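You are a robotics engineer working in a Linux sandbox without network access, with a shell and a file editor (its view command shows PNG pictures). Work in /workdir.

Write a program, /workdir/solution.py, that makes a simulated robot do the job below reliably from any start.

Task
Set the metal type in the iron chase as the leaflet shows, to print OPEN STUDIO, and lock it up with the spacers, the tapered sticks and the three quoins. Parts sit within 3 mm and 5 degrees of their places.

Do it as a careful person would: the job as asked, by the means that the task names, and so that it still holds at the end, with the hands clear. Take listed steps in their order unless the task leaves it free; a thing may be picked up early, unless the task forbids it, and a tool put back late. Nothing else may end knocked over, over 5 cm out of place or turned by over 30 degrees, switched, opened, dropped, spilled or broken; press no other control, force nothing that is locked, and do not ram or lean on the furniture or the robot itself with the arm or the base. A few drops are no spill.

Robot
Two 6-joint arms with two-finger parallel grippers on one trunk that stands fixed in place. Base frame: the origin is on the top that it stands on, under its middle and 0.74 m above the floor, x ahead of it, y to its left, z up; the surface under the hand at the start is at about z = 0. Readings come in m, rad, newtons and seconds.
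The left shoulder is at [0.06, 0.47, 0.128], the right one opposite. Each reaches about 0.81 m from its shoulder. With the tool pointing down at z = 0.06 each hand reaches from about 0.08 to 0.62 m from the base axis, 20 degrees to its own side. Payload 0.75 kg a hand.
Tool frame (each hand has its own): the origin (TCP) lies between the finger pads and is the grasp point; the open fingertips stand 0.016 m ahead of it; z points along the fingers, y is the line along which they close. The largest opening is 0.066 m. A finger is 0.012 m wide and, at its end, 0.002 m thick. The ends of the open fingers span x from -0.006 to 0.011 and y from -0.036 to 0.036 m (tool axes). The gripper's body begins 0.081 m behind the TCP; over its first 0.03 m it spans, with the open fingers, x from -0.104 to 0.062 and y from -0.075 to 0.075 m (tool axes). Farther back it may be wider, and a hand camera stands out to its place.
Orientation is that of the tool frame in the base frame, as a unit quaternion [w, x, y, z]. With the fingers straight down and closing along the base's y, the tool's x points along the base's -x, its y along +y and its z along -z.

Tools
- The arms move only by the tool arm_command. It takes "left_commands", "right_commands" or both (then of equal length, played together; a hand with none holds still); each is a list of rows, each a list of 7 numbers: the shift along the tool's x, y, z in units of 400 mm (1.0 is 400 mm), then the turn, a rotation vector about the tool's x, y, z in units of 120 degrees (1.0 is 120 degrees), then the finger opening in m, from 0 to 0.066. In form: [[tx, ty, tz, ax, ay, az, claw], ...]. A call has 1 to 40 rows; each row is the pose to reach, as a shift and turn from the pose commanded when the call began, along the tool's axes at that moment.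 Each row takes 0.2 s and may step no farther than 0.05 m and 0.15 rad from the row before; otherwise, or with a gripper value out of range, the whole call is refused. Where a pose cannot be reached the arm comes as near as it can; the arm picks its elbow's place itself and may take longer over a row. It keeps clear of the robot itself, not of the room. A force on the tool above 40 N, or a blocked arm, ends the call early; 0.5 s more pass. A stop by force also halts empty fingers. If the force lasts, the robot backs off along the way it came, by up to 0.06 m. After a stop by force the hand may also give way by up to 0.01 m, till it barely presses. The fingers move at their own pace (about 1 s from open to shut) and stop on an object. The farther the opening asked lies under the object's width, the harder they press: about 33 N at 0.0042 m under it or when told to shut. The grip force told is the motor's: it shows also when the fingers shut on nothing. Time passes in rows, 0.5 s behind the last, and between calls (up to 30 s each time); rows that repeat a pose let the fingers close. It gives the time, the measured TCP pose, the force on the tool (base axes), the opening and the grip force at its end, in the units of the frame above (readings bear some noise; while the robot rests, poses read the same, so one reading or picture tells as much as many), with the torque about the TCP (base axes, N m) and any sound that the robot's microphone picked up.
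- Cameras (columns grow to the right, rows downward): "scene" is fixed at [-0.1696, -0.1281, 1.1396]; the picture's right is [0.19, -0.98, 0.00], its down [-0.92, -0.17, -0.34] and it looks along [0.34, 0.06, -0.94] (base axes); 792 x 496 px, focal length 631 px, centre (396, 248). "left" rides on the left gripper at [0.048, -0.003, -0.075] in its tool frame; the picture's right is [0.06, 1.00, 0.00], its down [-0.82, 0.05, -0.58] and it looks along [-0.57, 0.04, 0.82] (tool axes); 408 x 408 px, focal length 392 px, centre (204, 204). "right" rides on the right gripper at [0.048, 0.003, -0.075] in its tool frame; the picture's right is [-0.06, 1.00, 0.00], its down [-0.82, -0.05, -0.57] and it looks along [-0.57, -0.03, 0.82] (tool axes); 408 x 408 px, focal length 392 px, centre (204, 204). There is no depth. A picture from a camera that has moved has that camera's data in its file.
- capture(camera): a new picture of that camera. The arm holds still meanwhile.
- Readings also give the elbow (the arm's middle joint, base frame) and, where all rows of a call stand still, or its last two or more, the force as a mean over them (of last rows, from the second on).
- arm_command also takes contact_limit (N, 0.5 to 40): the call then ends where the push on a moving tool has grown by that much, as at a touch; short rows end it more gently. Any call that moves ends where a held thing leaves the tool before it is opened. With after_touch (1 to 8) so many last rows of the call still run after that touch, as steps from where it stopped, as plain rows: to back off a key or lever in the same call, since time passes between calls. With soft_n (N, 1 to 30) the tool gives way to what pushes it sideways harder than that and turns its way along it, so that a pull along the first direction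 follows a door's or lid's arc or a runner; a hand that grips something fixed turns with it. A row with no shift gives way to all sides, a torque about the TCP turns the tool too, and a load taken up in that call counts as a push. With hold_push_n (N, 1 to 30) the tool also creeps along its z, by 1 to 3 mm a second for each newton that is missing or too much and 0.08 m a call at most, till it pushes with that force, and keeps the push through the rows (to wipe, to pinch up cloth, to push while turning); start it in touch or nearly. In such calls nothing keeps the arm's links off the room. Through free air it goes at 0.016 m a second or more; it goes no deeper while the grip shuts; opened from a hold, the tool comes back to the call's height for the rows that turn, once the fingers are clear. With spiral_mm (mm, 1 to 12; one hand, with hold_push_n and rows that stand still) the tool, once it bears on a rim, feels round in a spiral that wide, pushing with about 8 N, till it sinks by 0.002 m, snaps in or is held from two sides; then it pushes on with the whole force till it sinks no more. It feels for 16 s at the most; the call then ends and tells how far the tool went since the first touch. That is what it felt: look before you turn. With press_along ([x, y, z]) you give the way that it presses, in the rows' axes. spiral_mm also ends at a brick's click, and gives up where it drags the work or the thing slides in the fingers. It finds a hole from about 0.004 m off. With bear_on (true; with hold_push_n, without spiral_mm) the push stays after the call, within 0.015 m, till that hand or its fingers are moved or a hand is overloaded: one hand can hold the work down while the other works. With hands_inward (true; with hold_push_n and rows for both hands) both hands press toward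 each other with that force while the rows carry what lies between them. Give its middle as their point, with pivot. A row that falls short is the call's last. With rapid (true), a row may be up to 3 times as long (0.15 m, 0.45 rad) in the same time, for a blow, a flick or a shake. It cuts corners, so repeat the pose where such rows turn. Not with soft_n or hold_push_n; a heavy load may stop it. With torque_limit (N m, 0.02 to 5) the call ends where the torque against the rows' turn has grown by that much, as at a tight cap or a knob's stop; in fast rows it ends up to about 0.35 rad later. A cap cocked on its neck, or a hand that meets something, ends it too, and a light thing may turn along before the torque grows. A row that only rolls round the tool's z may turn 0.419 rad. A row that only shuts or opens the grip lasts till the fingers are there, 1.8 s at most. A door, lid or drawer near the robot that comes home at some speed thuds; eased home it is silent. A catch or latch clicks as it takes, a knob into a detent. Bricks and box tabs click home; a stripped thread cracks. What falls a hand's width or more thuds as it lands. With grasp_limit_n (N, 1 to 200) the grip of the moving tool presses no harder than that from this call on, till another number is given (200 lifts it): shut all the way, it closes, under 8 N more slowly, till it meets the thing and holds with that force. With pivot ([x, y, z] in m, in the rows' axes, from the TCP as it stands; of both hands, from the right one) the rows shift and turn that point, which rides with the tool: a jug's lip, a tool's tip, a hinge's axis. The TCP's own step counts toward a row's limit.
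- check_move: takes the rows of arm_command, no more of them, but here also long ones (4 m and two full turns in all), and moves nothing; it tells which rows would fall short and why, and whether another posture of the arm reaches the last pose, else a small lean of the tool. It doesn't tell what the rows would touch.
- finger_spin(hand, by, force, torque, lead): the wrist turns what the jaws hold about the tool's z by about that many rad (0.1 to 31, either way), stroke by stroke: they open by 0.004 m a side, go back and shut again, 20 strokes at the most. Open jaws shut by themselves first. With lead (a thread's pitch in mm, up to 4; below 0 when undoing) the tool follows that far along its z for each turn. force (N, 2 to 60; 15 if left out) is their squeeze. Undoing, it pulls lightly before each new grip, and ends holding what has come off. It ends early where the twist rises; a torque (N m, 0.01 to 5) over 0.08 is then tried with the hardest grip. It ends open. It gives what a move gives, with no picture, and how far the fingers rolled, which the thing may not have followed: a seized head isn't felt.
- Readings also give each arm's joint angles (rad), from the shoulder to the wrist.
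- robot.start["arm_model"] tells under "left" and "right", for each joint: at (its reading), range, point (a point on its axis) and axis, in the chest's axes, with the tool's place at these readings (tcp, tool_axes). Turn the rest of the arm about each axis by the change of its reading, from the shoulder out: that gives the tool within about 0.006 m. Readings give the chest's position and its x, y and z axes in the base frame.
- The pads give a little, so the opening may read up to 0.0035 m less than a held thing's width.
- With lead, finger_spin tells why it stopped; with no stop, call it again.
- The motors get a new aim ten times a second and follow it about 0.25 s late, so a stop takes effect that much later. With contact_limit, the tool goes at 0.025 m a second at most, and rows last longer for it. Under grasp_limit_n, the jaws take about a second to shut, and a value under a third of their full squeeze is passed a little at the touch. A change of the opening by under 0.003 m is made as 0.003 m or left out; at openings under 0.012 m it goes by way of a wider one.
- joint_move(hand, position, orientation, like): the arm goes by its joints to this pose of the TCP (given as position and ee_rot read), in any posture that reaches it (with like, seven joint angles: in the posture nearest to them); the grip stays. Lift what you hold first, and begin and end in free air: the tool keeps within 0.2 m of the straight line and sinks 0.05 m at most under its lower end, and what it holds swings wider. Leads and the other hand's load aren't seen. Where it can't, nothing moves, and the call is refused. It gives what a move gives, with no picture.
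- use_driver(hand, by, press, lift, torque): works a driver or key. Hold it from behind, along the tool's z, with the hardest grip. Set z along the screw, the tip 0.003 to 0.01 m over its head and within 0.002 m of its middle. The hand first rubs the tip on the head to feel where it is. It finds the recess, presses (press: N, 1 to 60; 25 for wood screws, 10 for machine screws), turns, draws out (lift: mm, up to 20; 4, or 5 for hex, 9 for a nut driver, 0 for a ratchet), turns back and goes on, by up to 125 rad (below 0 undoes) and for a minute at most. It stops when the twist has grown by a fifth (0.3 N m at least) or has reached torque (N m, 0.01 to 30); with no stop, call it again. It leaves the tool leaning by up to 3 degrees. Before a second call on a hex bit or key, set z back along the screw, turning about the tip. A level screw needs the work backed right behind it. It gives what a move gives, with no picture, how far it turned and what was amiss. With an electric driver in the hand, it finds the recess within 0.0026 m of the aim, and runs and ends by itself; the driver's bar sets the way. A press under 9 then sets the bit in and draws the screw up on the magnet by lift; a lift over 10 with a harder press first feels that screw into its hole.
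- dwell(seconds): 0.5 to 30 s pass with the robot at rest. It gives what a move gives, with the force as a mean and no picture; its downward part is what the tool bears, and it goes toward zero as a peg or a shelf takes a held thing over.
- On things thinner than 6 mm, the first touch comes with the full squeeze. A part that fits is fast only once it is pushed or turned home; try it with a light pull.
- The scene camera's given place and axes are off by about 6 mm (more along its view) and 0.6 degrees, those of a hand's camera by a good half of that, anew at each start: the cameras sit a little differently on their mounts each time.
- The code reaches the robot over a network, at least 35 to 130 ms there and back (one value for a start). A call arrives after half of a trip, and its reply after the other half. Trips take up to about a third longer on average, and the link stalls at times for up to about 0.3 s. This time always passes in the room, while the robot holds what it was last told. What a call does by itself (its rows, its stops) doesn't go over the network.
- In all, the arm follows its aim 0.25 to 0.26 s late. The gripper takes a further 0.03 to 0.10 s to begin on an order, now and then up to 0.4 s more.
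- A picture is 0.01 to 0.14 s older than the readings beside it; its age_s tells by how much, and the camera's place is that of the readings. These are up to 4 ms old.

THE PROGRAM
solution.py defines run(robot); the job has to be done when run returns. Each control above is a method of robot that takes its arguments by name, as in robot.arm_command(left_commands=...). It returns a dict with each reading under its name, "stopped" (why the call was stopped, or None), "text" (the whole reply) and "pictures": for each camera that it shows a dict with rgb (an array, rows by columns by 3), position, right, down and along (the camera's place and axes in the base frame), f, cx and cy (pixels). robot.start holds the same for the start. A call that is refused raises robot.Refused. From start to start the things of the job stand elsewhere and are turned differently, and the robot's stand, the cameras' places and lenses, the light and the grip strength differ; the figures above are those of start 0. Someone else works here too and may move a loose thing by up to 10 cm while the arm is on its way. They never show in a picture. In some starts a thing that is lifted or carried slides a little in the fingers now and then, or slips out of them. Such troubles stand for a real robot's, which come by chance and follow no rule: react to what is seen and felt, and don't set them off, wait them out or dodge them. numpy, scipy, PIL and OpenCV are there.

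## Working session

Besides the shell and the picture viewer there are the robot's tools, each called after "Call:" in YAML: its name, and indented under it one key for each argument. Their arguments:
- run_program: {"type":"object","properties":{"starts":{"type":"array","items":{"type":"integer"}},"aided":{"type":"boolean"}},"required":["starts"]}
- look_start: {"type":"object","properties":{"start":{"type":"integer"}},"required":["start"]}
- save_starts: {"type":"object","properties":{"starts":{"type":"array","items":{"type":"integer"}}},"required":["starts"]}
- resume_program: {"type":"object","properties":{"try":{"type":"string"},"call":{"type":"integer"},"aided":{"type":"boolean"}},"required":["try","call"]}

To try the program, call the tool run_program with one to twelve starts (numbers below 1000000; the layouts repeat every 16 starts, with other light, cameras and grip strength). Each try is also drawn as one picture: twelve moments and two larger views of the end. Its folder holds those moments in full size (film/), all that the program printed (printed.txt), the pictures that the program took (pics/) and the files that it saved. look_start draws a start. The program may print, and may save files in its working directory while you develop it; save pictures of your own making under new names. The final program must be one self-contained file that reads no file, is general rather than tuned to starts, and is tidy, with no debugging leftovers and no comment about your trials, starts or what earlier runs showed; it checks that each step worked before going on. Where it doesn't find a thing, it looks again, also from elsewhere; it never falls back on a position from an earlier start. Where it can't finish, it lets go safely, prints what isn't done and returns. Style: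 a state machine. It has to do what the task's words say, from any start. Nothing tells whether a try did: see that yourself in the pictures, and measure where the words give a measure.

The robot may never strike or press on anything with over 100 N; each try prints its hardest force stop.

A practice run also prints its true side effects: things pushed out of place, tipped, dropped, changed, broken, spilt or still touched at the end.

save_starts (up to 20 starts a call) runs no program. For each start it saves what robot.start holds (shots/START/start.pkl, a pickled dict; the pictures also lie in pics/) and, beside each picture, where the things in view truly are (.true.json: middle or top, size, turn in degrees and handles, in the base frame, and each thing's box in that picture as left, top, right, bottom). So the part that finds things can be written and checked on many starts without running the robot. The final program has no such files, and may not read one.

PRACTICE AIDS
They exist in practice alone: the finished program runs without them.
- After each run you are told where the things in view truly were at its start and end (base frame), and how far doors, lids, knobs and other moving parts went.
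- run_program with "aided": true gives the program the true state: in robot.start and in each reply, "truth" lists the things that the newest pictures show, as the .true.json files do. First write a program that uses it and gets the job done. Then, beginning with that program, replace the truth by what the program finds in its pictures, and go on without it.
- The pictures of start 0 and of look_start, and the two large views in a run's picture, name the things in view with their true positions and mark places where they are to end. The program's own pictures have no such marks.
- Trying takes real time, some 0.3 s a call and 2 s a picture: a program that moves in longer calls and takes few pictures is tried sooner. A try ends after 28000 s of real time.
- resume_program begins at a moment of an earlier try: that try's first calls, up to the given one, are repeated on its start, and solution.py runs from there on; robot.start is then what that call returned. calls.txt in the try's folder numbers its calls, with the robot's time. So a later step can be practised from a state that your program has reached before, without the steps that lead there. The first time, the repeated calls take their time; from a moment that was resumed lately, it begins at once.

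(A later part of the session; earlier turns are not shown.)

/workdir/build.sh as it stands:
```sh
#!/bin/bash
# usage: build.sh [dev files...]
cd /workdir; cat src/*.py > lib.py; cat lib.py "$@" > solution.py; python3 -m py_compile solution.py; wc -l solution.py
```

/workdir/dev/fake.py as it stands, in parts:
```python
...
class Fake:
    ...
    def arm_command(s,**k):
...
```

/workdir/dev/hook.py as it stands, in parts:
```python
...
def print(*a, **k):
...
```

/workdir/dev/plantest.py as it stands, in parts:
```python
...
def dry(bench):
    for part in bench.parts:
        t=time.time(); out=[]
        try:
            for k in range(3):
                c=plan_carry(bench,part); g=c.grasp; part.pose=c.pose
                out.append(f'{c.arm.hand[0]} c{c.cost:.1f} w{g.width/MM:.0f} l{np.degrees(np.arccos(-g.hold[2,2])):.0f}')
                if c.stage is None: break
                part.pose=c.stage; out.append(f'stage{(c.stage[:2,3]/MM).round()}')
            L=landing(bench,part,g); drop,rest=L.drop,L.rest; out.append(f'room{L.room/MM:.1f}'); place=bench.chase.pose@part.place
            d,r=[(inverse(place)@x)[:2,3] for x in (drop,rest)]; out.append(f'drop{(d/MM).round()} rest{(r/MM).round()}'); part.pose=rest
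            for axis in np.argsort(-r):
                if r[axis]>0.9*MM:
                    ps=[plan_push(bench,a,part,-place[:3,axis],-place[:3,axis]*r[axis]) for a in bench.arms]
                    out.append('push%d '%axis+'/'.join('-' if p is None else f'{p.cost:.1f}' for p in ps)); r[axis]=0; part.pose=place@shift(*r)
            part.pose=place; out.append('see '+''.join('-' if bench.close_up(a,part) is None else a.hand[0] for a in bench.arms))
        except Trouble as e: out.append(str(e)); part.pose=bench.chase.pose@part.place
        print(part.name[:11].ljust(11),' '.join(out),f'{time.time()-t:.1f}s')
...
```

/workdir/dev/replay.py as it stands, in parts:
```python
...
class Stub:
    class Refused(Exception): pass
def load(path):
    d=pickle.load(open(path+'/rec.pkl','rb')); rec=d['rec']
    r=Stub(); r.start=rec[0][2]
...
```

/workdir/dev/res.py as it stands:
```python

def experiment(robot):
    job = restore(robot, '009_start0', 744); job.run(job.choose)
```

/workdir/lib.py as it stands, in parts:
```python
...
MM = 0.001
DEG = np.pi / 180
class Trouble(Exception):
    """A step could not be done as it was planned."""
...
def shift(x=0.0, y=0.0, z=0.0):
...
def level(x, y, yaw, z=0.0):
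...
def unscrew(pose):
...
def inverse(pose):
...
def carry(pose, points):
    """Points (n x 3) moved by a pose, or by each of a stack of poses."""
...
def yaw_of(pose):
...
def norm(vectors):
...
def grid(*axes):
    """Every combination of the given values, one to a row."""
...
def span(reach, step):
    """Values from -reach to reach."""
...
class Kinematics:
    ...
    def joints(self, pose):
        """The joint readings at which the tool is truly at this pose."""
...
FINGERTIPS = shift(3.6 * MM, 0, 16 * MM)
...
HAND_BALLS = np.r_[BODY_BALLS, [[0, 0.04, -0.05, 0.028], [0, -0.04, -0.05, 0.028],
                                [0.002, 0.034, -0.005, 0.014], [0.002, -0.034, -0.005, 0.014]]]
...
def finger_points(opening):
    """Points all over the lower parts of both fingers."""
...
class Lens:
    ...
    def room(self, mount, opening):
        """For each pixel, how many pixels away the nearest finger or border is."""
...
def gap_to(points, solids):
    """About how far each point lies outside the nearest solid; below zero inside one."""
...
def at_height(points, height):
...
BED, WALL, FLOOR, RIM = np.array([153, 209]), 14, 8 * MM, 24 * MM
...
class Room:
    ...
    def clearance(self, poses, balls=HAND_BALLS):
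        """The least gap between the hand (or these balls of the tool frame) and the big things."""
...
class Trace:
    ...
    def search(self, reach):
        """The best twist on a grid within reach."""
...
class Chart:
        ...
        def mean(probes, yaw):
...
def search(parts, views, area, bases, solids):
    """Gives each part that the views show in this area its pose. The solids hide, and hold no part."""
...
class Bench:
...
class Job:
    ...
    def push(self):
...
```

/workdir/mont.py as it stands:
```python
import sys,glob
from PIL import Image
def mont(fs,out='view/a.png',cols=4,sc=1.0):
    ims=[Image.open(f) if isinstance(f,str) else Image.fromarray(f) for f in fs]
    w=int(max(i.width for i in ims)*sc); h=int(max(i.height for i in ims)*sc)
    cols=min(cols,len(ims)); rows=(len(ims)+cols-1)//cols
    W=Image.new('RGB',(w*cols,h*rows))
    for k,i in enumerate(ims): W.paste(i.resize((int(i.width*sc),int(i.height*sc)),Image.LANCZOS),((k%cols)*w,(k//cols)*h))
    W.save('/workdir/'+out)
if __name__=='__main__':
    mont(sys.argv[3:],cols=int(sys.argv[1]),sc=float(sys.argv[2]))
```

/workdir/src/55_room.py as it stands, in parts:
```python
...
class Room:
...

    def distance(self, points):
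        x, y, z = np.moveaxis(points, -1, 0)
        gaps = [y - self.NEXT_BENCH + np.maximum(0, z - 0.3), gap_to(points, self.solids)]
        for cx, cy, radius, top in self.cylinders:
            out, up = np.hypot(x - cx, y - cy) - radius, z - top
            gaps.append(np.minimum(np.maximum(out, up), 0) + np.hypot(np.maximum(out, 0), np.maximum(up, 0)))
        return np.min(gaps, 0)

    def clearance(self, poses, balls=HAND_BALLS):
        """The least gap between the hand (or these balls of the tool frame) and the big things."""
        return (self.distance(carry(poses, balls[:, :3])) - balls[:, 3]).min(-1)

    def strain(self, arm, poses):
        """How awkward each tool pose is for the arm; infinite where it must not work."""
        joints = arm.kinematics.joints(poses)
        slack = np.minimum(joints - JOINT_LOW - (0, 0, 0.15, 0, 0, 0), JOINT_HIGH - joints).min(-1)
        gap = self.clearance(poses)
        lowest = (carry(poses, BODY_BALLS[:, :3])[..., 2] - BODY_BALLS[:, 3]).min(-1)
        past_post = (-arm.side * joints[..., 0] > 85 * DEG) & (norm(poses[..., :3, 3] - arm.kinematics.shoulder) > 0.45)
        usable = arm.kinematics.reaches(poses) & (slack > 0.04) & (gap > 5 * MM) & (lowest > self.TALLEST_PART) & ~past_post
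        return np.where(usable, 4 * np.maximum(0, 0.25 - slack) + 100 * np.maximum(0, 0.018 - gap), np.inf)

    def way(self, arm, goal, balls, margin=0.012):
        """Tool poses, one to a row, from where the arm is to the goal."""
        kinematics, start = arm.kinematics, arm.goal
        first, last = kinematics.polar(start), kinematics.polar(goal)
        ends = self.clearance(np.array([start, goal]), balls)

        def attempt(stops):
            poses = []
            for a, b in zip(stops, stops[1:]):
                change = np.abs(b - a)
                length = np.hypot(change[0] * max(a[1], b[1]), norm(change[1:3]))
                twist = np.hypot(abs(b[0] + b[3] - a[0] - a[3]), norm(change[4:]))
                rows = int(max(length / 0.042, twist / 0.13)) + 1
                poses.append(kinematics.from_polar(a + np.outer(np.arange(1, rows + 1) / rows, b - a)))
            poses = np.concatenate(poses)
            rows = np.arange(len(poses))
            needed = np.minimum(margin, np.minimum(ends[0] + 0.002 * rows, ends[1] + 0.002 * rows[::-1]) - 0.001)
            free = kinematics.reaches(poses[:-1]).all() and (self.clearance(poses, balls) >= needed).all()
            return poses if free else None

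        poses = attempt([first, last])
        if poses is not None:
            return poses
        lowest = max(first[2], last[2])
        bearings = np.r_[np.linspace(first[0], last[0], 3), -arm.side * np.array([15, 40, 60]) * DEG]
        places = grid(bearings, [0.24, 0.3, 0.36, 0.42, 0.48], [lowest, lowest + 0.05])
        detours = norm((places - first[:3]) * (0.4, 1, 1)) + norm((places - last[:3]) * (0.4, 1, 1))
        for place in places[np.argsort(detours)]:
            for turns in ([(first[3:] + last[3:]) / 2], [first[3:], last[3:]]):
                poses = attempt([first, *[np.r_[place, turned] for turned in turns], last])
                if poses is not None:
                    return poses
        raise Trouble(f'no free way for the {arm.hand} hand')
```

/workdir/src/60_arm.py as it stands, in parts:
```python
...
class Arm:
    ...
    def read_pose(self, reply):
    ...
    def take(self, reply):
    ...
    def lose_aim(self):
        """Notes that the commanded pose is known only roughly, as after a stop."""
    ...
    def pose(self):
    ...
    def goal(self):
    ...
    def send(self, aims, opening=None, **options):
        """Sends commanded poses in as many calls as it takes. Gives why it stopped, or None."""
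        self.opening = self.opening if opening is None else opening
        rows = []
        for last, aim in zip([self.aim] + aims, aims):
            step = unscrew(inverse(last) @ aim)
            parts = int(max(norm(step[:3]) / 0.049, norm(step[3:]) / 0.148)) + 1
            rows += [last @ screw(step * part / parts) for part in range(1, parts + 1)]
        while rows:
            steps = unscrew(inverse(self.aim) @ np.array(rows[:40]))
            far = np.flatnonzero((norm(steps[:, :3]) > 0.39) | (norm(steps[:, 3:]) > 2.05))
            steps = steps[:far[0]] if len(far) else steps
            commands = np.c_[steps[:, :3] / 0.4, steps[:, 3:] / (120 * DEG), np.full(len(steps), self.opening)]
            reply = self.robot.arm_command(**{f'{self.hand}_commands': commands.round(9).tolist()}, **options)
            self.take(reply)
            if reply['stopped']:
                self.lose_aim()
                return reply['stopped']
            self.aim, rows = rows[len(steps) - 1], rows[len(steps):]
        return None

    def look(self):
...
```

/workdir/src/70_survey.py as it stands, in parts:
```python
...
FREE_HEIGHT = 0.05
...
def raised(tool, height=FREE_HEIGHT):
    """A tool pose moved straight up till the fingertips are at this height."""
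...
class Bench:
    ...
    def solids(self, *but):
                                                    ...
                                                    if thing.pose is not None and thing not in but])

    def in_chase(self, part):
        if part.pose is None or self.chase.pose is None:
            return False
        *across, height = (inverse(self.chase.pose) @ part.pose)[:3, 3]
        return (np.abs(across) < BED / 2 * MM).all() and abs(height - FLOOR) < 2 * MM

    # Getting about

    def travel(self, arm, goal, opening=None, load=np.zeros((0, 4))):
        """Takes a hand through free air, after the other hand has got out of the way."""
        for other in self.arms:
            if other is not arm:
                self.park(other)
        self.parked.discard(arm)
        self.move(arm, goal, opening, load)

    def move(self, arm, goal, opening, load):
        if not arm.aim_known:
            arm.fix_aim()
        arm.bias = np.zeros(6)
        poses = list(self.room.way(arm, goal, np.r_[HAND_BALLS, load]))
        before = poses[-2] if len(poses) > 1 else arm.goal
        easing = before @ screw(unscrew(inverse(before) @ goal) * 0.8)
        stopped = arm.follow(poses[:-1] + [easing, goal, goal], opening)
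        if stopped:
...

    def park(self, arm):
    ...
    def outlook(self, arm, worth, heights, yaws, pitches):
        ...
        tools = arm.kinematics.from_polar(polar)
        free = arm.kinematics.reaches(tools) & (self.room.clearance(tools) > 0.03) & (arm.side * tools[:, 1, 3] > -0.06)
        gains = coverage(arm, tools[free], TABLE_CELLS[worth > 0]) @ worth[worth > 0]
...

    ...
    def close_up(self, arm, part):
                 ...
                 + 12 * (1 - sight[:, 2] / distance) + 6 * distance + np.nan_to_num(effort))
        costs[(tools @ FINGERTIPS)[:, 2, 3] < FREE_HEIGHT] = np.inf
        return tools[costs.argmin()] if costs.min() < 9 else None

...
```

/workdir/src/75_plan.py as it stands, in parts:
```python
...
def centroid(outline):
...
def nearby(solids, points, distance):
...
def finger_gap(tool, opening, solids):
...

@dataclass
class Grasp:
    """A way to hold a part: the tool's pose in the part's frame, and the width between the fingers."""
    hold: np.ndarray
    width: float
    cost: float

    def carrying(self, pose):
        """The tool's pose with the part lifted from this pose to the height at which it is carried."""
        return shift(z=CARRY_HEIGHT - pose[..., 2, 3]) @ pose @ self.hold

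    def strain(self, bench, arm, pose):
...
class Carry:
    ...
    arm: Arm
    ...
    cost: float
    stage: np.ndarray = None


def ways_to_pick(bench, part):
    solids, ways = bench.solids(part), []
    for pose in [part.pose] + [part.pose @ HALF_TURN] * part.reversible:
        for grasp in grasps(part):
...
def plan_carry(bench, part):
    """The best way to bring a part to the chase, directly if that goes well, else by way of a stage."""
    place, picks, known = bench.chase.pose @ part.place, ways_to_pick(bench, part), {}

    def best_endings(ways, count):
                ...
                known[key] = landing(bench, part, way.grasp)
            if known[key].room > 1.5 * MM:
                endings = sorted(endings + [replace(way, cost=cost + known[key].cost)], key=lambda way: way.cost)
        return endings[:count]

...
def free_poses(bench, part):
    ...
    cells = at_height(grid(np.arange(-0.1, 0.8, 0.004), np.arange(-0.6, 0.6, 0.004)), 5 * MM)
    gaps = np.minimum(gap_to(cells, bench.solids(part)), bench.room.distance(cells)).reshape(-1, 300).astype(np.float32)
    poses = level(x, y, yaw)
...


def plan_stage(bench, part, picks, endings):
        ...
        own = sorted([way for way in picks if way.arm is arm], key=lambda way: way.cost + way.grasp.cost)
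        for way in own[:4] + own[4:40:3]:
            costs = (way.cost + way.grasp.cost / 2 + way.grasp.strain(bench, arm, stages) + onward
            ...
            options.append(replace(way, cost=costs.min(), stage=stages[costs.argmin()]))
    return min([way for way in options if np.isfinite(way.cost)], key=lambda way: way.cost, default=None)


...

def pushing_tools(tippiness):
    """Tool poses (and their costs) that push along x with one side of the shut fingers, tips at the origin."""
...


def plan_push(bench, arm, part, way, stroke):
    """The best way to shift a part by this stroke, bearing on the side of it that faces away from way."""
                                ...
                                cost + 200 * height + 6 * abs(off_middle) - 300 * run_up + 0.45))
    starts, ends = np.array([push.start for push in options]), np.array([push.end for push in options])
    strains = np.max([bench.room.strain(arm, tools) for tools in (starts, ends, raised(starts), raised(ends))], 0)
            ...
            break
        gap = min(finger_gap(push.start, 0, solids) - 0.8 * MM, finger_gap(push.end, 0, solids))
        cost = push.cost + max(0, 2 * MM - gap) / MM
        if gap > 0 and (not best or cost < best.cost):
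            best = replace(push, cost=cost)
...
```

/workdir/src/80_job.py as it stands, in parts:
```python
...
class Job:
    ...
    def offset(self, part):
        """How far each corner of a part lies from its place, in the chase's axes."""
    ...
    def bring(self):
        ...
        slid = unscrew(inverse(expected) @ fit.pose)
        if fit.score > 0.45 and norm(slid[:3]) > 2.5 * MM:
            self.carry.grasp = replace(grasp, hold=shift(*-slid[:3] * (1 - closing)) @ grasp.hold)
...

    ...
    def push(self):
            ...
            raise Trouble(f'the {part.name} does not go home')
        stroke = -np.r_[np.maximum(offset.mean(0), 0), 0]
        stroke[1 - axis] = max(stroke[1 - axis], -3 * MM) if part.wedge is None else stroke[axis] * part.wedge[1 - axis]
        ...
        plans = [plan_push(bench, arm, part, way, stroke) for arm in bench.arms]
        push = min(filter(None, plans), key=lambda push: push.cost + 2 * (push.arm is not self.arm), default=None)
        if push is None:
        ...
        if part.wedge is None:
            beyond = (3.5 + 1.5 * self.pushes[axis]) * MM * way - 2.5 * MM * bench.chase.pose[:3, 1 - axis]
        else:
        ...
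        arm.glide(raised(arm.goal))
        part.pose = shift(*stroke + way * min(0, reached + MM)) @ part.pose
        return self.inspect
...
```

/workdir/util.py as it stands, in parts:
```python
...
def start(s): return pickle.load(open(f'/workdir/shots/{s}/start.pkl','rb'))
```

Call:
run_program:
  starts: [0]

```text
start 0: the program ran to its end; ended at 106 s after 2404 calls; force stops 0; side effects: none; picture: runs/013_start0/film.png
truly, at the start (base frame, m): iron chase middle [0.266, -0.03, 0.012], turned -96.0 degrees; short spacer bar middle [0.331, -0.285, 0.008], turned -46.0 degrees; long spacer bar middle [0.112, 0.076, 0.008], turned 69.0 degrees; star block middle [0.383, 0.244, 0.012], turned -139.0 degrees; letter n block middle [0.3, 0.299, 0.012], turned -86.0 degrees; letter e block middle [0.277, 0.377, 0.012], turned -88.0 degrees; letter p block middle [0.278, 0.139, 0.012], turned 16.0 degrees; letter o block middle [0.451, 0.355, 0.012], turned 67.0 degrees; star block middle [0.18, 0.356, 0.012], turned -48.0 degrees; letter o block middle [0.037, 0.273, 0.012], turned -76.0 degrees; letter i block middle [0.103, -0.114, 0.012], turned -99.0 degrees; letter d block middle [0.419, 0.457, 0.012], turned 18.0 degrees; letter u block middle [0.374, 0.183, 0.012], turned 60.0 degrees; letter t block middle [0.182, 0.279, 0.012], turned 81.0 degrees; letter s block middle [0.094, 0.292, 0.012], turned -171.0 degrees; thin spacer strip middle [0.471, -0.43, 0.008], turned 81.0 degrees
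truly, at the end (base frame, m): iron chase middle [0.266, -0.03, 0.012], turned -96.0 degrees; short spacer bar middle [0.331, -0.285, 0.008], turned -46.0 degrees; long spacer bar middle [0.112, 0.076, 0.008], turned 69.0 degrees; star block middle [0.383, 0.244, 0.012], turned -139.0 degrees; letter n block middle [0.3, 0.299, 0.012], turned -86.0 degrees; letter e block middle [0.277, 0.377, 0.012], turned -88.0 degrees; letter p block middle [0.278, 0.139, 0.012], turned 16.0 degrees; letter o block middle [0.451, 0.355, 0.012], turned 67.0 degrees; star block middle [0.18, 0.356, 0.012], turned -48.0 degrees; letter o block middle [0.037, 0.273, 0.012], turned -76.0 degrees; letter i block middle [0.103, -0.114, 0.012], turned -99.0 degrees; letter d block middle [0.419, 0.457, 0.012], turned 18.0 degrees; letter u block middle [0.374, 0.183, 0.012], turned 60.0 degrees; letter t block middle [0.182, 0.279, 0.012], turned 81.0 degrees; letter s block middle [0.094, 0.292, 0.012], turned -171.0 degrees; thin spacer strip middle [0.471, -0.43, 0.008], turned 81.0 degrees
{'stopped': None, 'text': 'left hand would fall short: row 6, 7, 8 (row 6: joint 6 at its end (1 is at the shoulder); short by 0.014 m and 1.03 rad; another posture of the arm reaches the last pose)', 'left hand would fall short': 'row 6, 7, 8 (row 6: joint 6 at its end (1 is at the shoulder); short by 0.014 m and 1.03 rad; another posture of the arm reaches the last pose)', 'pictures': {}}
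{'stopped': None, 'text': 'every row is in reach', 'every row is in reach': '', 'pictures': {}}
{'stopped': None, 'text': 'every row is in reach', 'every row is in reach': '', 'pictures': {}}
{'stopped': None, 'text': 'every row is in reach', 'every row is in reach': '', 'pictures': {}}
2400
real 196 s, cpu 8 s, done 0
```

```bash
cd /workdir && cat > dev/guard.py <<'EOF'
import sys; sys.path.insert(0,'/workdir/dev'); sys.path.insert(0,'/workdir')
from replay import *
import collections
G=pickle.load(open('runs/013_start0/guard.pkl','rb'))
r=Stub(); r.start=pickle.load(open('shots/0/start.pkl','rb')); b=Bench(r); arms={a.hand:a for a in b.arms}
def kind(t):
    if 'every row' in t: return 'ok'
    m=re.search(r'short: row ([\d, to]+) \(row (\d+): ([^;]*);',t)
    if not m: return t[:60]
    return m.group(3)+('' if m.group(1).strip().endswith('8') else ' (not last)')
K=[kind(t) for _,_,t in G]
if __name__=='__main__':
    print(collections.Counter(K))
    for zone in ('foot','post'):
        c=np.array([b.room.clearance(T) for _,T,_ in G]); near=np.array([(abs(T[1,3])>0.22)==(zone=='foot') for _,T,_ in G])
        for lo,hi in ((-5,0),(0,5),(5,10),(10,15),(15,20),(20,25),(25,30),(30,40),(40,60),(60,999)):
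            m=near&(c>lo*MM)&(c<=hi*MM); k=np.array(K)[m]
            print(zone,lo,hi,'ok',(k=='ok').sum(),'body',(k=="the arm would meet the robot's body").sum())
EOF
python3 dev/guard.py
```

```text
Counter({'ok': 1743, 'joint 6 at its end (1 is at the shoulder)': 362, "the arm would meet the robot's body": 295})
foot -5 0 ok 11 body 37
foot 0 5 ok 12 body 35
foot 5 10 ok 24 body 33
foot 10 15 ok 37 body 36
foot 15 20 ok 30 body 22
foot 20 25 ok 46 body 18
foot 25 30 ok 57 body 7
foot 30 40 ok 119 body 4
foot 40 60 ok 140 body 0
foot 60 999 ok 184 body 0
post -5 0 ok 39 body 18
post 0 5 ok 51 body 19
post 5 10 ok 52 body 21
post 10 15 ok 54 body 13
post 15 20 ok 56 body 14
post 20 25 ok 65 body 5
post 25 30 ok 53 body 3
post 30 40 ok 112 body 8
post 40 60 ok 145 body 2
post 60 999 ok 456 body 0
```

```bash
cd /workdir && cat > dev/guard2.py <<'EOF'
from guard import *
from scipy.optimize import minimize
m=np.array([k=='ok' or 'body' in k for k in K]); T=np.array([g[1] for g in G])[m]; bad=np.array(['body' in k for k in K])[m]
T=T.copy(); H=np.array([g[0] for g in G])[m]
def cyl(P,cx,cy,r,top):
    out,up=np.hypot(P[...,0]-cx,P[...,1]-cy)-r,P[...,2]-top
    return np.minimum(np.maximum(out,up),0)+np.hypot(np.maximum(out,0),np.maximum(up,0))
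# balls: x,y,z,r (mirrored in y)
B0=np.array([[0,0,-95,40],[12,58,-95,27],[-12,58,-95,27],[52,0,-80,16],[-88,0,-125,36],[-50,0,-140,25],[0,0,-150,40],[0,0,-200,45],[0,30,-50,28],[2,22,-5,14]],float)
C0=np.array([[0,50,60],[0,36,1000],[60,106,20],[60,72,85],[60,58,175]],float)
def model(p,T,detail=False):
    B=B0+p[:B0.size].reshape(B0.shape)*np.c_[np.ones(len(B0)),B0[:,1]>0,np.ones((len(B0),2))]; C=C0+p[B0.size:].reshape(C0.shape)
    BB=np.r_[B,B*(1,-1,1,1)]*MM; P=carry(T,BB[:,:3]); P[...,1]=np.abs(P[...,1])
    g=np.array([cyl(P,c[0]*MM,0.47*(k>1),c[1]*MM,c[2]*MM)-BB[:,3] for k,c in enumerate(C)])
    if detail: return B,C,g
    return -np.log(np.exp(-g/0.002).sum((0,2)))*0.002
def loss(p):
    z=(model(p,T)-0.015)/0.002
    return np.logaddexp(0,np.where(bad,z,-z)).sum()+0.5*((p/8)**2).sum()
r=minimize(loss,np.zeros(B0.size+C0.size),method='L-BFGS-B',options=dict(maxiter=150,eps=1e-3))
B,C,g=model(r.x,T,True); print(r.fun); print(B.round()); print(C.round()); c=g.min((0,2))
for lo,hi in ((-50,0),(0,5),(5,10),(10,13),(13,15),(15,17),(17,20),(20,25),(25,30),(30,999)):
    k=(c>lo*MM)&(c<=hi*MM); print(lo,hi,(~bad[k]).sum(),bad[k].sum())
print(collections.Counter([(int(i),int(j%len(B))) for i,j in (np.unravel_index(g[:,n].argmin(),g[:,n].shape) for n in np.flatnonzero(bad))]))
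EOF
python3 dev/guard2.py
```

```text
514.545111004179
[[  -3.    0.  -98.   36.]
 [  19.   61.  -95.   20.]
 [ -15.   55.  -92.   22.]
 [  68.    0.  -82.    5.]
 [ -74.    0. -123.   30.]
 [ -50.    0. -140.   25.]
 [  -0.    0. -150.   40.]
 [   2.    0. -198.   40.]
 [  -6.   28.  -52.   17.]
 [   2.   38.  -22.   11.]]
[[   3.   50.   82.]
 [ -11.   27. 1000.]
 [  80.  101.   31.]
 [  57.  101.   79.]
 [  52.   37.  170.]]
-50 0 1 29
0 5 3 60
5 10 12 65
10 13 16 33
13 15 23 27
15 17 39 19
17 20 67 26
20 25 121 18
25 30 119 8
30 999 1342 10
Counter({(3, 9): 79, (2, 9): 77, (0, 2): 23, (0, 1): 22, (0, 3): 13, (3, 2): 11, (0, 9): 10, (3, 1): 10, (1, 1): 10, (1, 3): 9, (3, 4): 6, (3, 3): 5, (1, 2): 5, (0, 4): 5, (1, 7): 4, (3, 8): 4, (1, 4): 2})
```

```bash
cd /workdir
python3 - <<'EOF'
p='src/60_arm.py'; s=open(p).read()
s=s.replace('''            commands = np.c_[steps[:, :3] / 0.4, steps[:, 3:] / (120 * DEG), np.full(len(steps), self.opening)]
            reply = self.robot.arm_command(**{f'{self.hand}_commands': commands.round(9).tolist()}, **options)
            self.take(reply)
            if reply['stopped']:
                self.lose_aim()
                return reply['stopped']
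            self.aim, rows = rows[len(steps) - 1], rows[len(steps):]
        return None
''','''            reply = self.robot.arm_command(**self.commands(steps, self.opening), **options)
            self.take(reply)
            stopped = reply['stopped'] or next((reply[name] for name in reply if 'out of reach' in name), None)
            if stopped:
                self.lose_aim()
                return stopped
            self.aim, rows = rows[len(steps) - 1], rows[len(steps):]
        return None

    def commands(self, steps, opening):
        rows = np.c_[steps[:, :3] / 0.4, steps[:, 3:] / (120 * DEG), np.full(len(steps), opening)]
        return {f'{self.hand}_commands': rows.round(9).tolist()}

    def may_follow(self, poses, opening):
        """Whether the robot would let the tool run through these true poses."""
        aims = self.kinematics.read_pose(self.kinematics.joints(poses))
        steps = unscrew(inverse(self.aim) @ aims[::-(len(aims) // 40 + 1)][::-1])
        for last, step in zip(steps, steps[1:]):
            long_way = step[3:] * (1 - 2 * np.pi / max(norm(step[3:]), 1e-9))
            if norm(long_way - last[3:]) < norm(step[3:] - last[3:]):
                step[3:] = long_way
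        return 'short' not in self.robot.check_move(**self.commands(steps, opening))['text']
''')
open(p,'w').write(s)

p='src/55_room.py'; s=open(p).read()
s=s.replace("100 * np.maximum(0, 0.018 - gap)","50 * np.maximum(0, 0.03 - gap)")
s=s.replace('''    def way(self, arm, goal, balls, margin=0.012):
        """Tool poses, one to a row, from where the arm is to the goal."""
''','''    def way(self, arm, goal, balls=HAND_BALLS):
        """Tool poses, one to a row, from where the arm is to the goal."""
''').replace("def attempt(stops):","def attempt(stops, margin):")
s=s.replace('''        poses = attempt([first, last])
        if poses is not None:
            return poses
        lowest''','''        lowest''')
a=s.index("        for place in places[np.argsort(detours)]:"); b=s.index("        raise Trouble(f'no free way")
s=s[:a]+'''        routes = [[first, last]] + [[first, *[np.r_[place, turned] for turned in turns], last]
                                    for place in places[np.argsort(detours)]
                                    for turns in ([(first[3:] + last[3:]) / 2], [first[3:], last[3:]])]
        for margin, stops in itertools.product((0.03, 0.012), routes):
            poses = attempt(stops, margin)
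            if poses is not None:
                return poses
'''+s[b:]
open(p,'w').write(s)

p='src/70_survey.py'; s=open(p).read()
s=s.replace('''        for other in self.arms:
            if other is not arm:
                self.park(other)
        self.parked.discard(arm)
''','''        self.park(self.other(arm))
        self.parked.discard(arm)
''').replace('''    # Getting about

''','''    # Getting about

    def other(self, arm):
        return self.arms[arm is self.arms[0]]

    def allows(self, arm, tool, opening):
        """Whether the robot lets a hand come down to this pose. It is asked only close to its own body."""
        if self.room.body_clearance(np.array([tool, raised(tool)])).min() > 0.045:
            return True
        self.park(self.other(arm))
        try:
            return arm.may_follow(np.r_[self.room.way(arm, raised(tool)), [tool]], opening)
        except (Trouble, arm.robot.Refused):
            return False

''')
s=s.replace("costs[(tools @ FINGERTIPS)[:, 2, 3] < FREE_HEIGHT] = np.inf","costs[((tools @ FINGERTIPS)[:, 2, 3] < FREE_HEIGHT) | (self.room.body_clearance(tools) < 0.04)] = np.inf")
s=s.replace("(self.room.clearance(tools) > 0.03)","(self.room.clearance(tools) > 0.035)")
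open(p,'w').write(s)

p='src/55_room.py'; s=open(p).read()
a=s.index("    def distance(self, points):"); b=s.index("    def clearance(")
s=s[:a]+'''    def body_distance(self, points):
        x, y, z = np.moveaxis(points, -1, 0)
        gaps = []
        for cx, cy, radius, top in self.cylinders:
            out, up = np.hypot(x - cx, y - cy) - radius, z - top
            gaps.append(np.minimum(np.maximum(out, up), 0) + np.hypot(np.maximum(out, 0), np.maximum(up, 0)))
        return np.min(gaps, 0)

    def distance(self, points):
        next_bench = points[..., 1] - self.NEXT_BENCH + np.maximum(0, points[..., 2] - 0.3)
        return np.min([next_bench, gap_to(points, self.solids), self.body_distance(points)], 0)

    def body_clearance(self, poses):
        """The least gap between the hand and the robot's own post and feet."""
        return (self.body_distance(carry(poses, HAND_BALLS[:, :3])) - HAND_BALLS[:, 3]).min(-1)

'''+s[b:]
open(p,'w').write(s)

p='src/75_plan.py'; s=open(p).read()
s=s.replace('''    place, picks, known = bench.chase.pose @ part.place, ways_to_pick(bench, part), {}
''','''    place, picks, known = bench.chase.pose @ part.place, ways_to_pick(bench, part), {}
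''')
s=s.replace('''            if known[key].room > 1.5 * MM:
''','''            if known[key].room > 1.5 * MM and all(way.allowed(bench, pose) for pose in (way.pose, known[key].drop)):
''')
s=s.replace('''    stage: np.ndarray = None

''','''    stage: np.ndarray = None

    def allowed(self, bench, pose):
        return bench.allows(self.arm, pose @ self.grasp.hold, self.grasp.width + 12 * MM)

''')
s=s.replace('''    return min([way for way in options if np.isfinite(way.cost)], key=lambda way: way.cost, default=None)''',
'''    return next((way for way in sorted(options, key=lambda way: way.cost)
                 if np.isfinite(way.cost) and way.allowed(bench, way.pose) and way.allowed(bench, way.stage)), None)''')
s=s.replace("for way in own[:4] + own[4:40:3]:","for way in own[:4] + own[4::max(3, len(own) // 16)]:")
s=s.replace("    gaps = np.minimum(gap_to(cells, bench.solids(part)), bench.room.distance(cells))","    gaps = np.minimum(gap_to(cells, bench.solids(part)), bench.room.distance(cells) - 0.03)")
s=s.replace("        if gap > 0 and (not best or cost < best.cost):","        if gap > 0 and (not best or cost < best.cost) and bench.allows(arm, push.start, 0):")
open(p,'w').write(s)
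p='dev/replay.py'; s=open(p).read()
s=s.replace("    class Refused(Exception): pass\n","    class Refused(Exception): pass\nBench.allows=lambda b,arm,tool,o: b.room.body_clearance(tool)>0.02\n")
open(p,'w').write(s)
EOF
./build.sh dev/hook.py dev/res.py
```

```text
1808 solution.py
```

Call:
resume_program:
  try: "009_start0"
  call: 744

```text
start 0: the program ran to its end; ended at 1350 s after 115 calls; force stops 0; side effects: none; picture: runs/014_start0/film.png
truly, at the start (base frame, m): iron chase middle [0.266, -0.03, 0.012], turned -96.0 degrees; short spacer bar middle [0.331, -0.285, 0.008], turned -46.0 degrees; long spacer bar middle [0.112, 0.076, 0.008], turned 69.0 degrees; star block middle [0.383, 0.244, 0.012], turned -139.0 degrees; letter n block middle [0.3, 0.299, 0.012], turned -86.0 degrees; letter e block middle [0.277, 0.377, 0.012], turned -88.0 degrees; letter p block middle [0.278, 0.139, 0.012], turned 16.0 degrees; letter o block middle [0.451, 0.355, 0.012], turned 67.0 degrees; star block middle [0.18, 0.356, 0.012], turned -48.0 degrees; letter o block middle [0.037, 0.273, 0.012], turned -76.0 degrees; letter i block middle [0.103, -0.114, 0.012], turned -99.0 degrees; letter d block middle [0.419, 0.457, 0.012], turned 18.0 degrees; letter u block middle [0.374, 0.183, 0.012], turned 60.0 degrees; letter t block middle [0.182, 0.279, 0.012], turned 81.0 degrees; letter s block middle [0.094, 0.292, 0.012], turned -171.0 degrees; thin spacer strip middle [0.471, -0.43, 0.008], turned 81.0 degrees
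truly, at the end (base frame, m): iron chase middle [0.266, -0.03, 0.012], turned -96.0 degrees; short spacer bar middle [0.299, 0.063, 0.016], turned 84.0 degrees; long spacer bar middle [0.335, -0.026, 0.016], turned 84.0 degrees; star block middle [0.299, -0.086, 0.02], turned -96.0 degrees; letter n block middle [0.31, 0.016, 0.02], turned 84.0 degrees; letter e block middle [0.307, -0.01, 0.02], turned -96.0 degrees; letter p block middle [0.305, -0.034, 0.02], turned -96.0 degrees; letter o block middle [0.263, 0.044, 0.02], turned 84.0 degrees; star block middle [0.313, 0.042, 0.02], turned 84.0 degrees; letter o block middle [0.302, -0.06, 0.02], turned 84.0 degrees; letter i block middle [0.26, 0.022, 0.02], turned -96.0 degrees; letter d block middle [0.257, 0.001, 0.02], turned -96.0 degrees; letter u block middle [0.254, -0.026, 0.02], turned -96.0 degrees; letter t block middle [0.252, -0.053, 0.02], turned -96.0 degrees; letter s block middle [0.25, -0.079, 0.02], turned -96.0 degrees; thin spacer strip middle [0.281, -0.019, 0.016], turned 84.0 degrees
Trouble: the long stick does not go home.
Trouble: the long stick does not go home.
Trouble: the long stick does not go home.
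Trouble: the long stick does not go home.
real 72 s, cpu 18 s, done 16
```

```bash
cd /workdir && cut -c1-130 runs/014_start0/log.txt | tail -n +17 | grep -v "chase b" | head -52; ls runs/014_start0/pics | grep png | tail -12 | sed 's#^#runs/014_start0/pics/#' | xargs python3 mont.py 4 0.9
```

```text
773 short stick b0.98 mnan d[ 0.1  0.1 -0. ][-0.  -0.  -0.6] sd0.25 0.9874
773 offset mean[-0.2  0.1] max[-0.   0.7]
784 plan long stick right cost4.3 w24 lean10 
786 long stick b0.69 mnan d[ 0.2  0.3 -0. ][ 0.   0.  -0.3] sd0.54 0.9923
789 grip r miss[ 0.3 -0.1  0.1] F[-1.  -0.6  3.7] w24.1 0.02392
793 held b0.70 mnan d[-0.2 -2.7  3.1][-3.4 -0.1  0.3] sd1.75 r miss[1.5 0.3 2.8] F[-1.7 -4.9 -1.7] w23.9
793 room 1.238
798 over r miss[-1.2  0.1 -0. ] F[ 7.1 20.5 -3.5] w23.9
799 down r miss[-0.8  0.  -1.4] F[0.6 2.4 5.8] w23.9
800 slid r miss[-0.9  1.4 -1.9] F[ -3.5 -11.9   0.8] w23.9
804 long stick b0.86 mnan d[-0.8  1.7 -0. ][ 0.  -0.   0.2] sd0.29 0.9852
804 offset mean[9.2 1.7] max[9.5 1.8]
804 push 0 right cost2.9 lean0 face[ -1.7 -13.7  -0. ] way[13.8  0.3]
806 behind r miss[ 0.2 -0.1  0.1] F[-0.2  0.6  2.2] w0.0
807 pushed r miss[ 7.1 -0.9 -1.2] F[ -5.9 -11.8   3.2] w0.0 2.14
812 long stick b0.93 mnan d[ 2.7  0.3 -0. ][-0.  -0.   2.8] sd0.27 0.9836
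812 offset mean[3.9 0.3] max[8.2 1.5]
812 push 0 right cost1.5 lean0 face[-0.3 -6.4 -0. ] way[ 6.4 -0.3]
815 behind r miss[ 0.3 -0.1  0.6] F[-0.1  1.2  3.3] w0.0
816 pushed r miss[ 9.8 -0.4  0.5] F[ -7.1 -15.5   2. ] w0.0 3.314
820 long stick b0.77 mnan d[ 0.9  0.8 -0. ][ 0.  0. -0.] sd0.23 0.9777
820 offset mean[3.2 0.8] max[7.5 2. ]
820 push 0 right cost1.5 lean0 face[-0.8 -5.7 -0. ] way[5.7 0.2]
822 behind r miss[ 0.1 -0.2 -0. ] F[-0.2  1.9  3. ] w0.0
823 pushed r miss[10.1 -0.5  0.1] F[ -6.5 -15.2   2.8] w0.0 2.14
827 long stick b0.73 mnan d[ 1.6  0.6 -0. ][ 0.   0.  -0.4] sd0.21 0.9846
827 offset mean[2.7 0.7] max[6.4 1.7]
827 push 0 right cost1.3 lean0 face[-0.7 -7.2 -0. ] way[ 7.3 -0.1]
829 behind r miss[ 0.2 -0.  -0. ] F[0.6 0.7 2.4] w0.0
830 pushed r miss[11.2 -0.4  0.1] F[ -7.5 -16.6   3.7] w0.0 1.661
834 long stick b0.70 mnan d[ 1.6  0.7 -0. ][ 0.   0.  -0.2] sd0.21 0.9785
834 offset mean[2.2 0.7] max[5.7 1.6]
838 push 0 right cost1.0 lean0 face[-0.7 -6.7 -0. ] way[6.8 0. ]
845 behind r miss[ 0.1 -1.1 -0.2] F[0.9 1.9 3.9] w0.0
846 pushed r miss[12.5 -1.3  0.2] F[ -8.9 -17.    2.6] w0.0 1.604
850 long stick b0.71 mnan d[ 1.1  0.7 -0. ][ 0.   0.  -0.3] sd0.26 0.9837
850 offset mean[1.7 0.8] max[4.6 1.5]
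850 PRINT Trouble: the long stick does not go home.
853 long stick b0.73 mnan d[ 0.1 -0.1 -0. ][ 0.  0. -0.] sd0.23 0.9801
853 offset mean[1.8 0.7] max[4.7 1.5]
853 PRINT Trouble: the long stick does not go home.
856 long stick b0.74 mnan d[-0.  -0.2 -0. ][ 0.   0.  -0.1] sd0.21 0.9888
856 offset mean[1.8 0.5] max[4.6 1.3]
856 PRINT Trouble: the long stick does not go home.
859 long stick b0.69 mnan d[-0.1  0.2 -0. ][0.  0.  0.1] sd0.23 0.9841
859 offset mean[1.7 0.7] max[4.7 1.5]
859 PRINT Trouble: the long stick does not go home.
859 PRINT real 72 s, cpu 18 s, done 16
```

View /workdir/view/a.png

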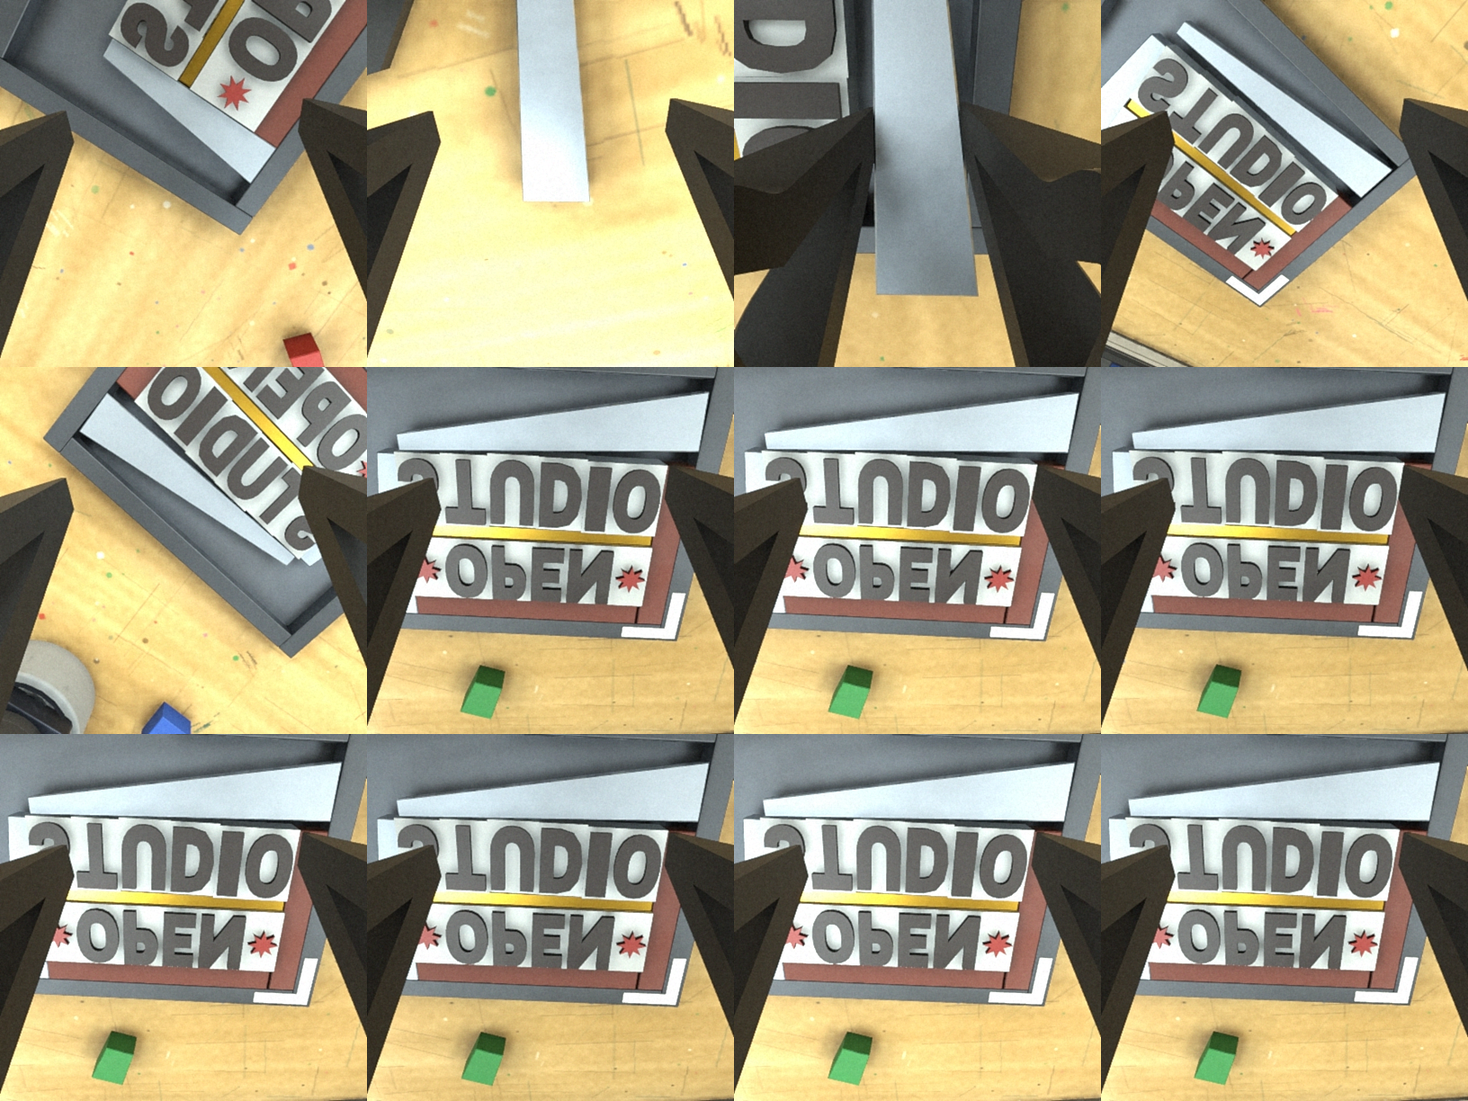

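```bash
cd /workdir && python3 - <<'EOF'
p='src/75_plan.py'; s=open(p).read()
a=s.index("@dataclass\nclass Push"); b=s.index("def pushing_tools")
s=s[:a]+'''@dataclass
class Push:
    """A stroke of the shut fingers: it starts behind a part, and at its end the part is home."""
    arm: Arm
    start: np.ndarray
    touch: np.ndarray
    end: np.ndarray
    cost: float


'''+s[b:]
a=s.index("def plan_push("); b=s.index("    starts, ends = np.array([push.start")
s=s[:a]+'''def plan_push(bench, arm, part, way):
    """The best stroke that takes a part home, bearing on the side of it that faces away from way."""
    shape, solids = part.shape, bench.solids(part)
    middle = carry(part.pose, at_height(centroid(shape.outline)[None], 0))[0]
    frame = level(*middle[:2], np.arctan2(way[1], way[0]), FLOOR)
    homing = bench.chase.pose @ part.place @ inverse(part.pose)
    sides = part.solids[0, :4]
    back = sides[np.argmin(sides[:, :3] @ way)]
    length, width = np.ptp(carry(inverse(frame) @ part.pose, at_height(shape.outline, 0)), axis=0)[:2]
    lagging_end = np.clip(-yaw_of(homing) * width / (10 * MM), -0.3, 0.3)
    solids = nearby(solids, middle[None], shape.radius + 0.1)
    fingers, options = finger_points(0), []
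    for tool, cost in pushing_tools((shape.height / length) ** 2):
        points = carry(tool, fingers)
        for height, off_middle in grid([4.5 * MM, 8 * MM], span(0.3, 0.1)):
            lift = height - points[:, 2].min()
            low = points[points[:, 2] + lift < shape.height + 0.7 * MM]
            front = low[low[:, 0] > low[:, 0].max() - 0.5 * MM]
            placed = frame @ shift(0, off_middle * width - front[:, 1].mean(), lift)
            touch = shift(*way * ((carry(placed, low) @ back[:3] + back[3]) / -(back[:3] @ way)).min()) @ placed @ tool
            forward, aside = (((homing - np.eye(4)) @ touch @ FINGERTIPS)[:3, 3] @ frame[:3, :3])[:2]
            end = shift(*frame[:3, :3] @ (forward, np.clip(aside, -3 * MM, 3 * MM), 0)) @ touch
            options += [Push(arm, shift(*-way * run_up) @ touch, touch, end,
                             cost + 200 * height + (6 + 40 * width) * abs(off_middle - lagging_end) + extra)
                        for run_up, extra in ((4.5 * MM, 0), (2.5 * MM, 0.6), (1 * MM, 1.2))]
'''+s[b:]
s=s.replace("gap = min(finger_gap(push.start, 0, solids) - 0.8 * MM, finger_gap(push.end, 0, solids))","gap = min(finger_gap(tool, 0, solids) for tool in (push.start, push.end))")
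open(p,'w').write(s)

p='src/80_job.py'; s=open(p).read()
a=s.index("        stroke = -np.r_[np.maximum(offset.mean(0), 0), 0]"); b=s.index("        push = min(filter(None, plans)")
s=s[:a]+'''        way = -bench.chase.pose[:3, axis]
        plans = [plan_push(bench, arm, part, way) for arm in bench.arms]
'''+s[b:]
s=s.replace("- 2.5 * MM * bench.chase.pose[:3, 1 - axis]","- 2.5 * MM * bench.chase.pose[:3, 1 - axis] * (np.ptp(part.shape.outline[:, 1 - axis]) < 0.05)")
s=s.replace("part.pose = shift(*stroke + way * min(0, reached + MM)) @ part.pose","part.pose = shift(*(push.end - push.touch)[:3, 3] + way * min(0, reached + MM)) @ part.pose")
s=s.replace("if fit.score > 0.45 and norm(slid[:3]) > 2.5 * MM:","if fit.score > 0.45 and norm(slid[:3] * (1 - closing)) > 3.5 * MM:")
open(p,'w').write(s)
p='dev/plantest.py'; s=open(p).read()
s=s.replace("plan_push(bench,a,part,-place[:3,axis],-place[:3,axis]*r[axis])","plan_push(bench,a,part,-place[:3,axis])")
open(p,'w').write(s)
EOF
./build.sh dev/hook.py dev/res.py
```

```text
1811 solution.py
```

Call:
resume_program:
  try: "009_start0"
  call: 744

```text
start 0: the program ran to its end; ended at 1435 s after 167 calls; force stops 0; side effects: none; picture: runs/015_start0/film.png
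truly, at the start (base frame, m): iron chase middle [0.266, -0.03, 0.012], turned -96.0 degrees; short spacer bar middle [0.331, -0.285, 0.008], turned -46.0 degrees; long spacer bar middle [0.112, 0.076, 0.008], turned 69.0 degrees; star block middle [0.383, 0.244, 0.012], turned -139.0 degrees; letter n block middle [0.3, 0.299, 0.012], turned -86.0 degrees; letter e block middle [0.277, 0.377, 0.012], turned -88.0 degrees; letter p block middle [0.278, 0.139, 0.012], turned 16.0 degrees; letter o block middle [0.451, 0.355, 0.012], turned 67.0 degrees; star block middle [0.18, 0.356, 0.012], turned -48.0 degrees; letter o block middle [0.037, 0.273, 0.012], turned -76.0 degrees; letter i block middle [0.103, -0.114, 0.012], turned -99.0 degrees; letter d block middle [0.419, 0.457, 0.012], turned 18.0 degrees; letter u block middle [0.374, 0.183, 0.012], turned 60.0 degrees; letter t block middle [0.182, 0.279, 0.012], turned 81.0 degrees; letter s block middle [0.094, 0.292, 0.012], turned -171.0 degrees; thin spacer strip middle [0.471, -0.43, 0.008], turned 81.0 degrees
truly, at the end (base frame, m): iron chase middle [0.266, -0.03, 0.012], turned -96.0 degrees; short spacer bar middle [0.299, 0.063, 0.016], turned 84.0 degrees; long spacer bar middle [0.335, -0.026, 0.016], turned 84.0 degrees; star block middle [0.299, -0.086, 0.02], turned -96.0 degrees; letter n block middle [0.31, 0.016, 0.02], turned 84.0 degrees; letter e block middle [0.307, -0.01, 0.02], turned -96.0 degrees; letter p block middle [0.305, -0.034, 0.02], turned -96.0 degrees; letter o block middle [0.262, 0.044, 0.02], turned 84.0 degrees; star block middle [0.312, 0.042, 0.02], turned 84.0 degrees; letter o block middle [0.302, -0.06, 0.02], turned 84.0 degrees; letter i block middle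 [0.26, 0.022, 0.02], turned -96.0 degrees; letter d block middle [0.258, 0.001, 0.02], turned -96.0 degrees; letter u block middle [0.255, -0.026, 0.02], turned -96.0 degrees; letter t block middle [0.252, -0.053, 0.02], turned -96.0 degrees; letter s block middle [0.25, -0.079, 0.02], turned -96.0 degrees; thin spacer strip middle [0.281, -0.019, 0.016], turned 84.0 degrees
real 120 s, cpu 24 s, done 20
```

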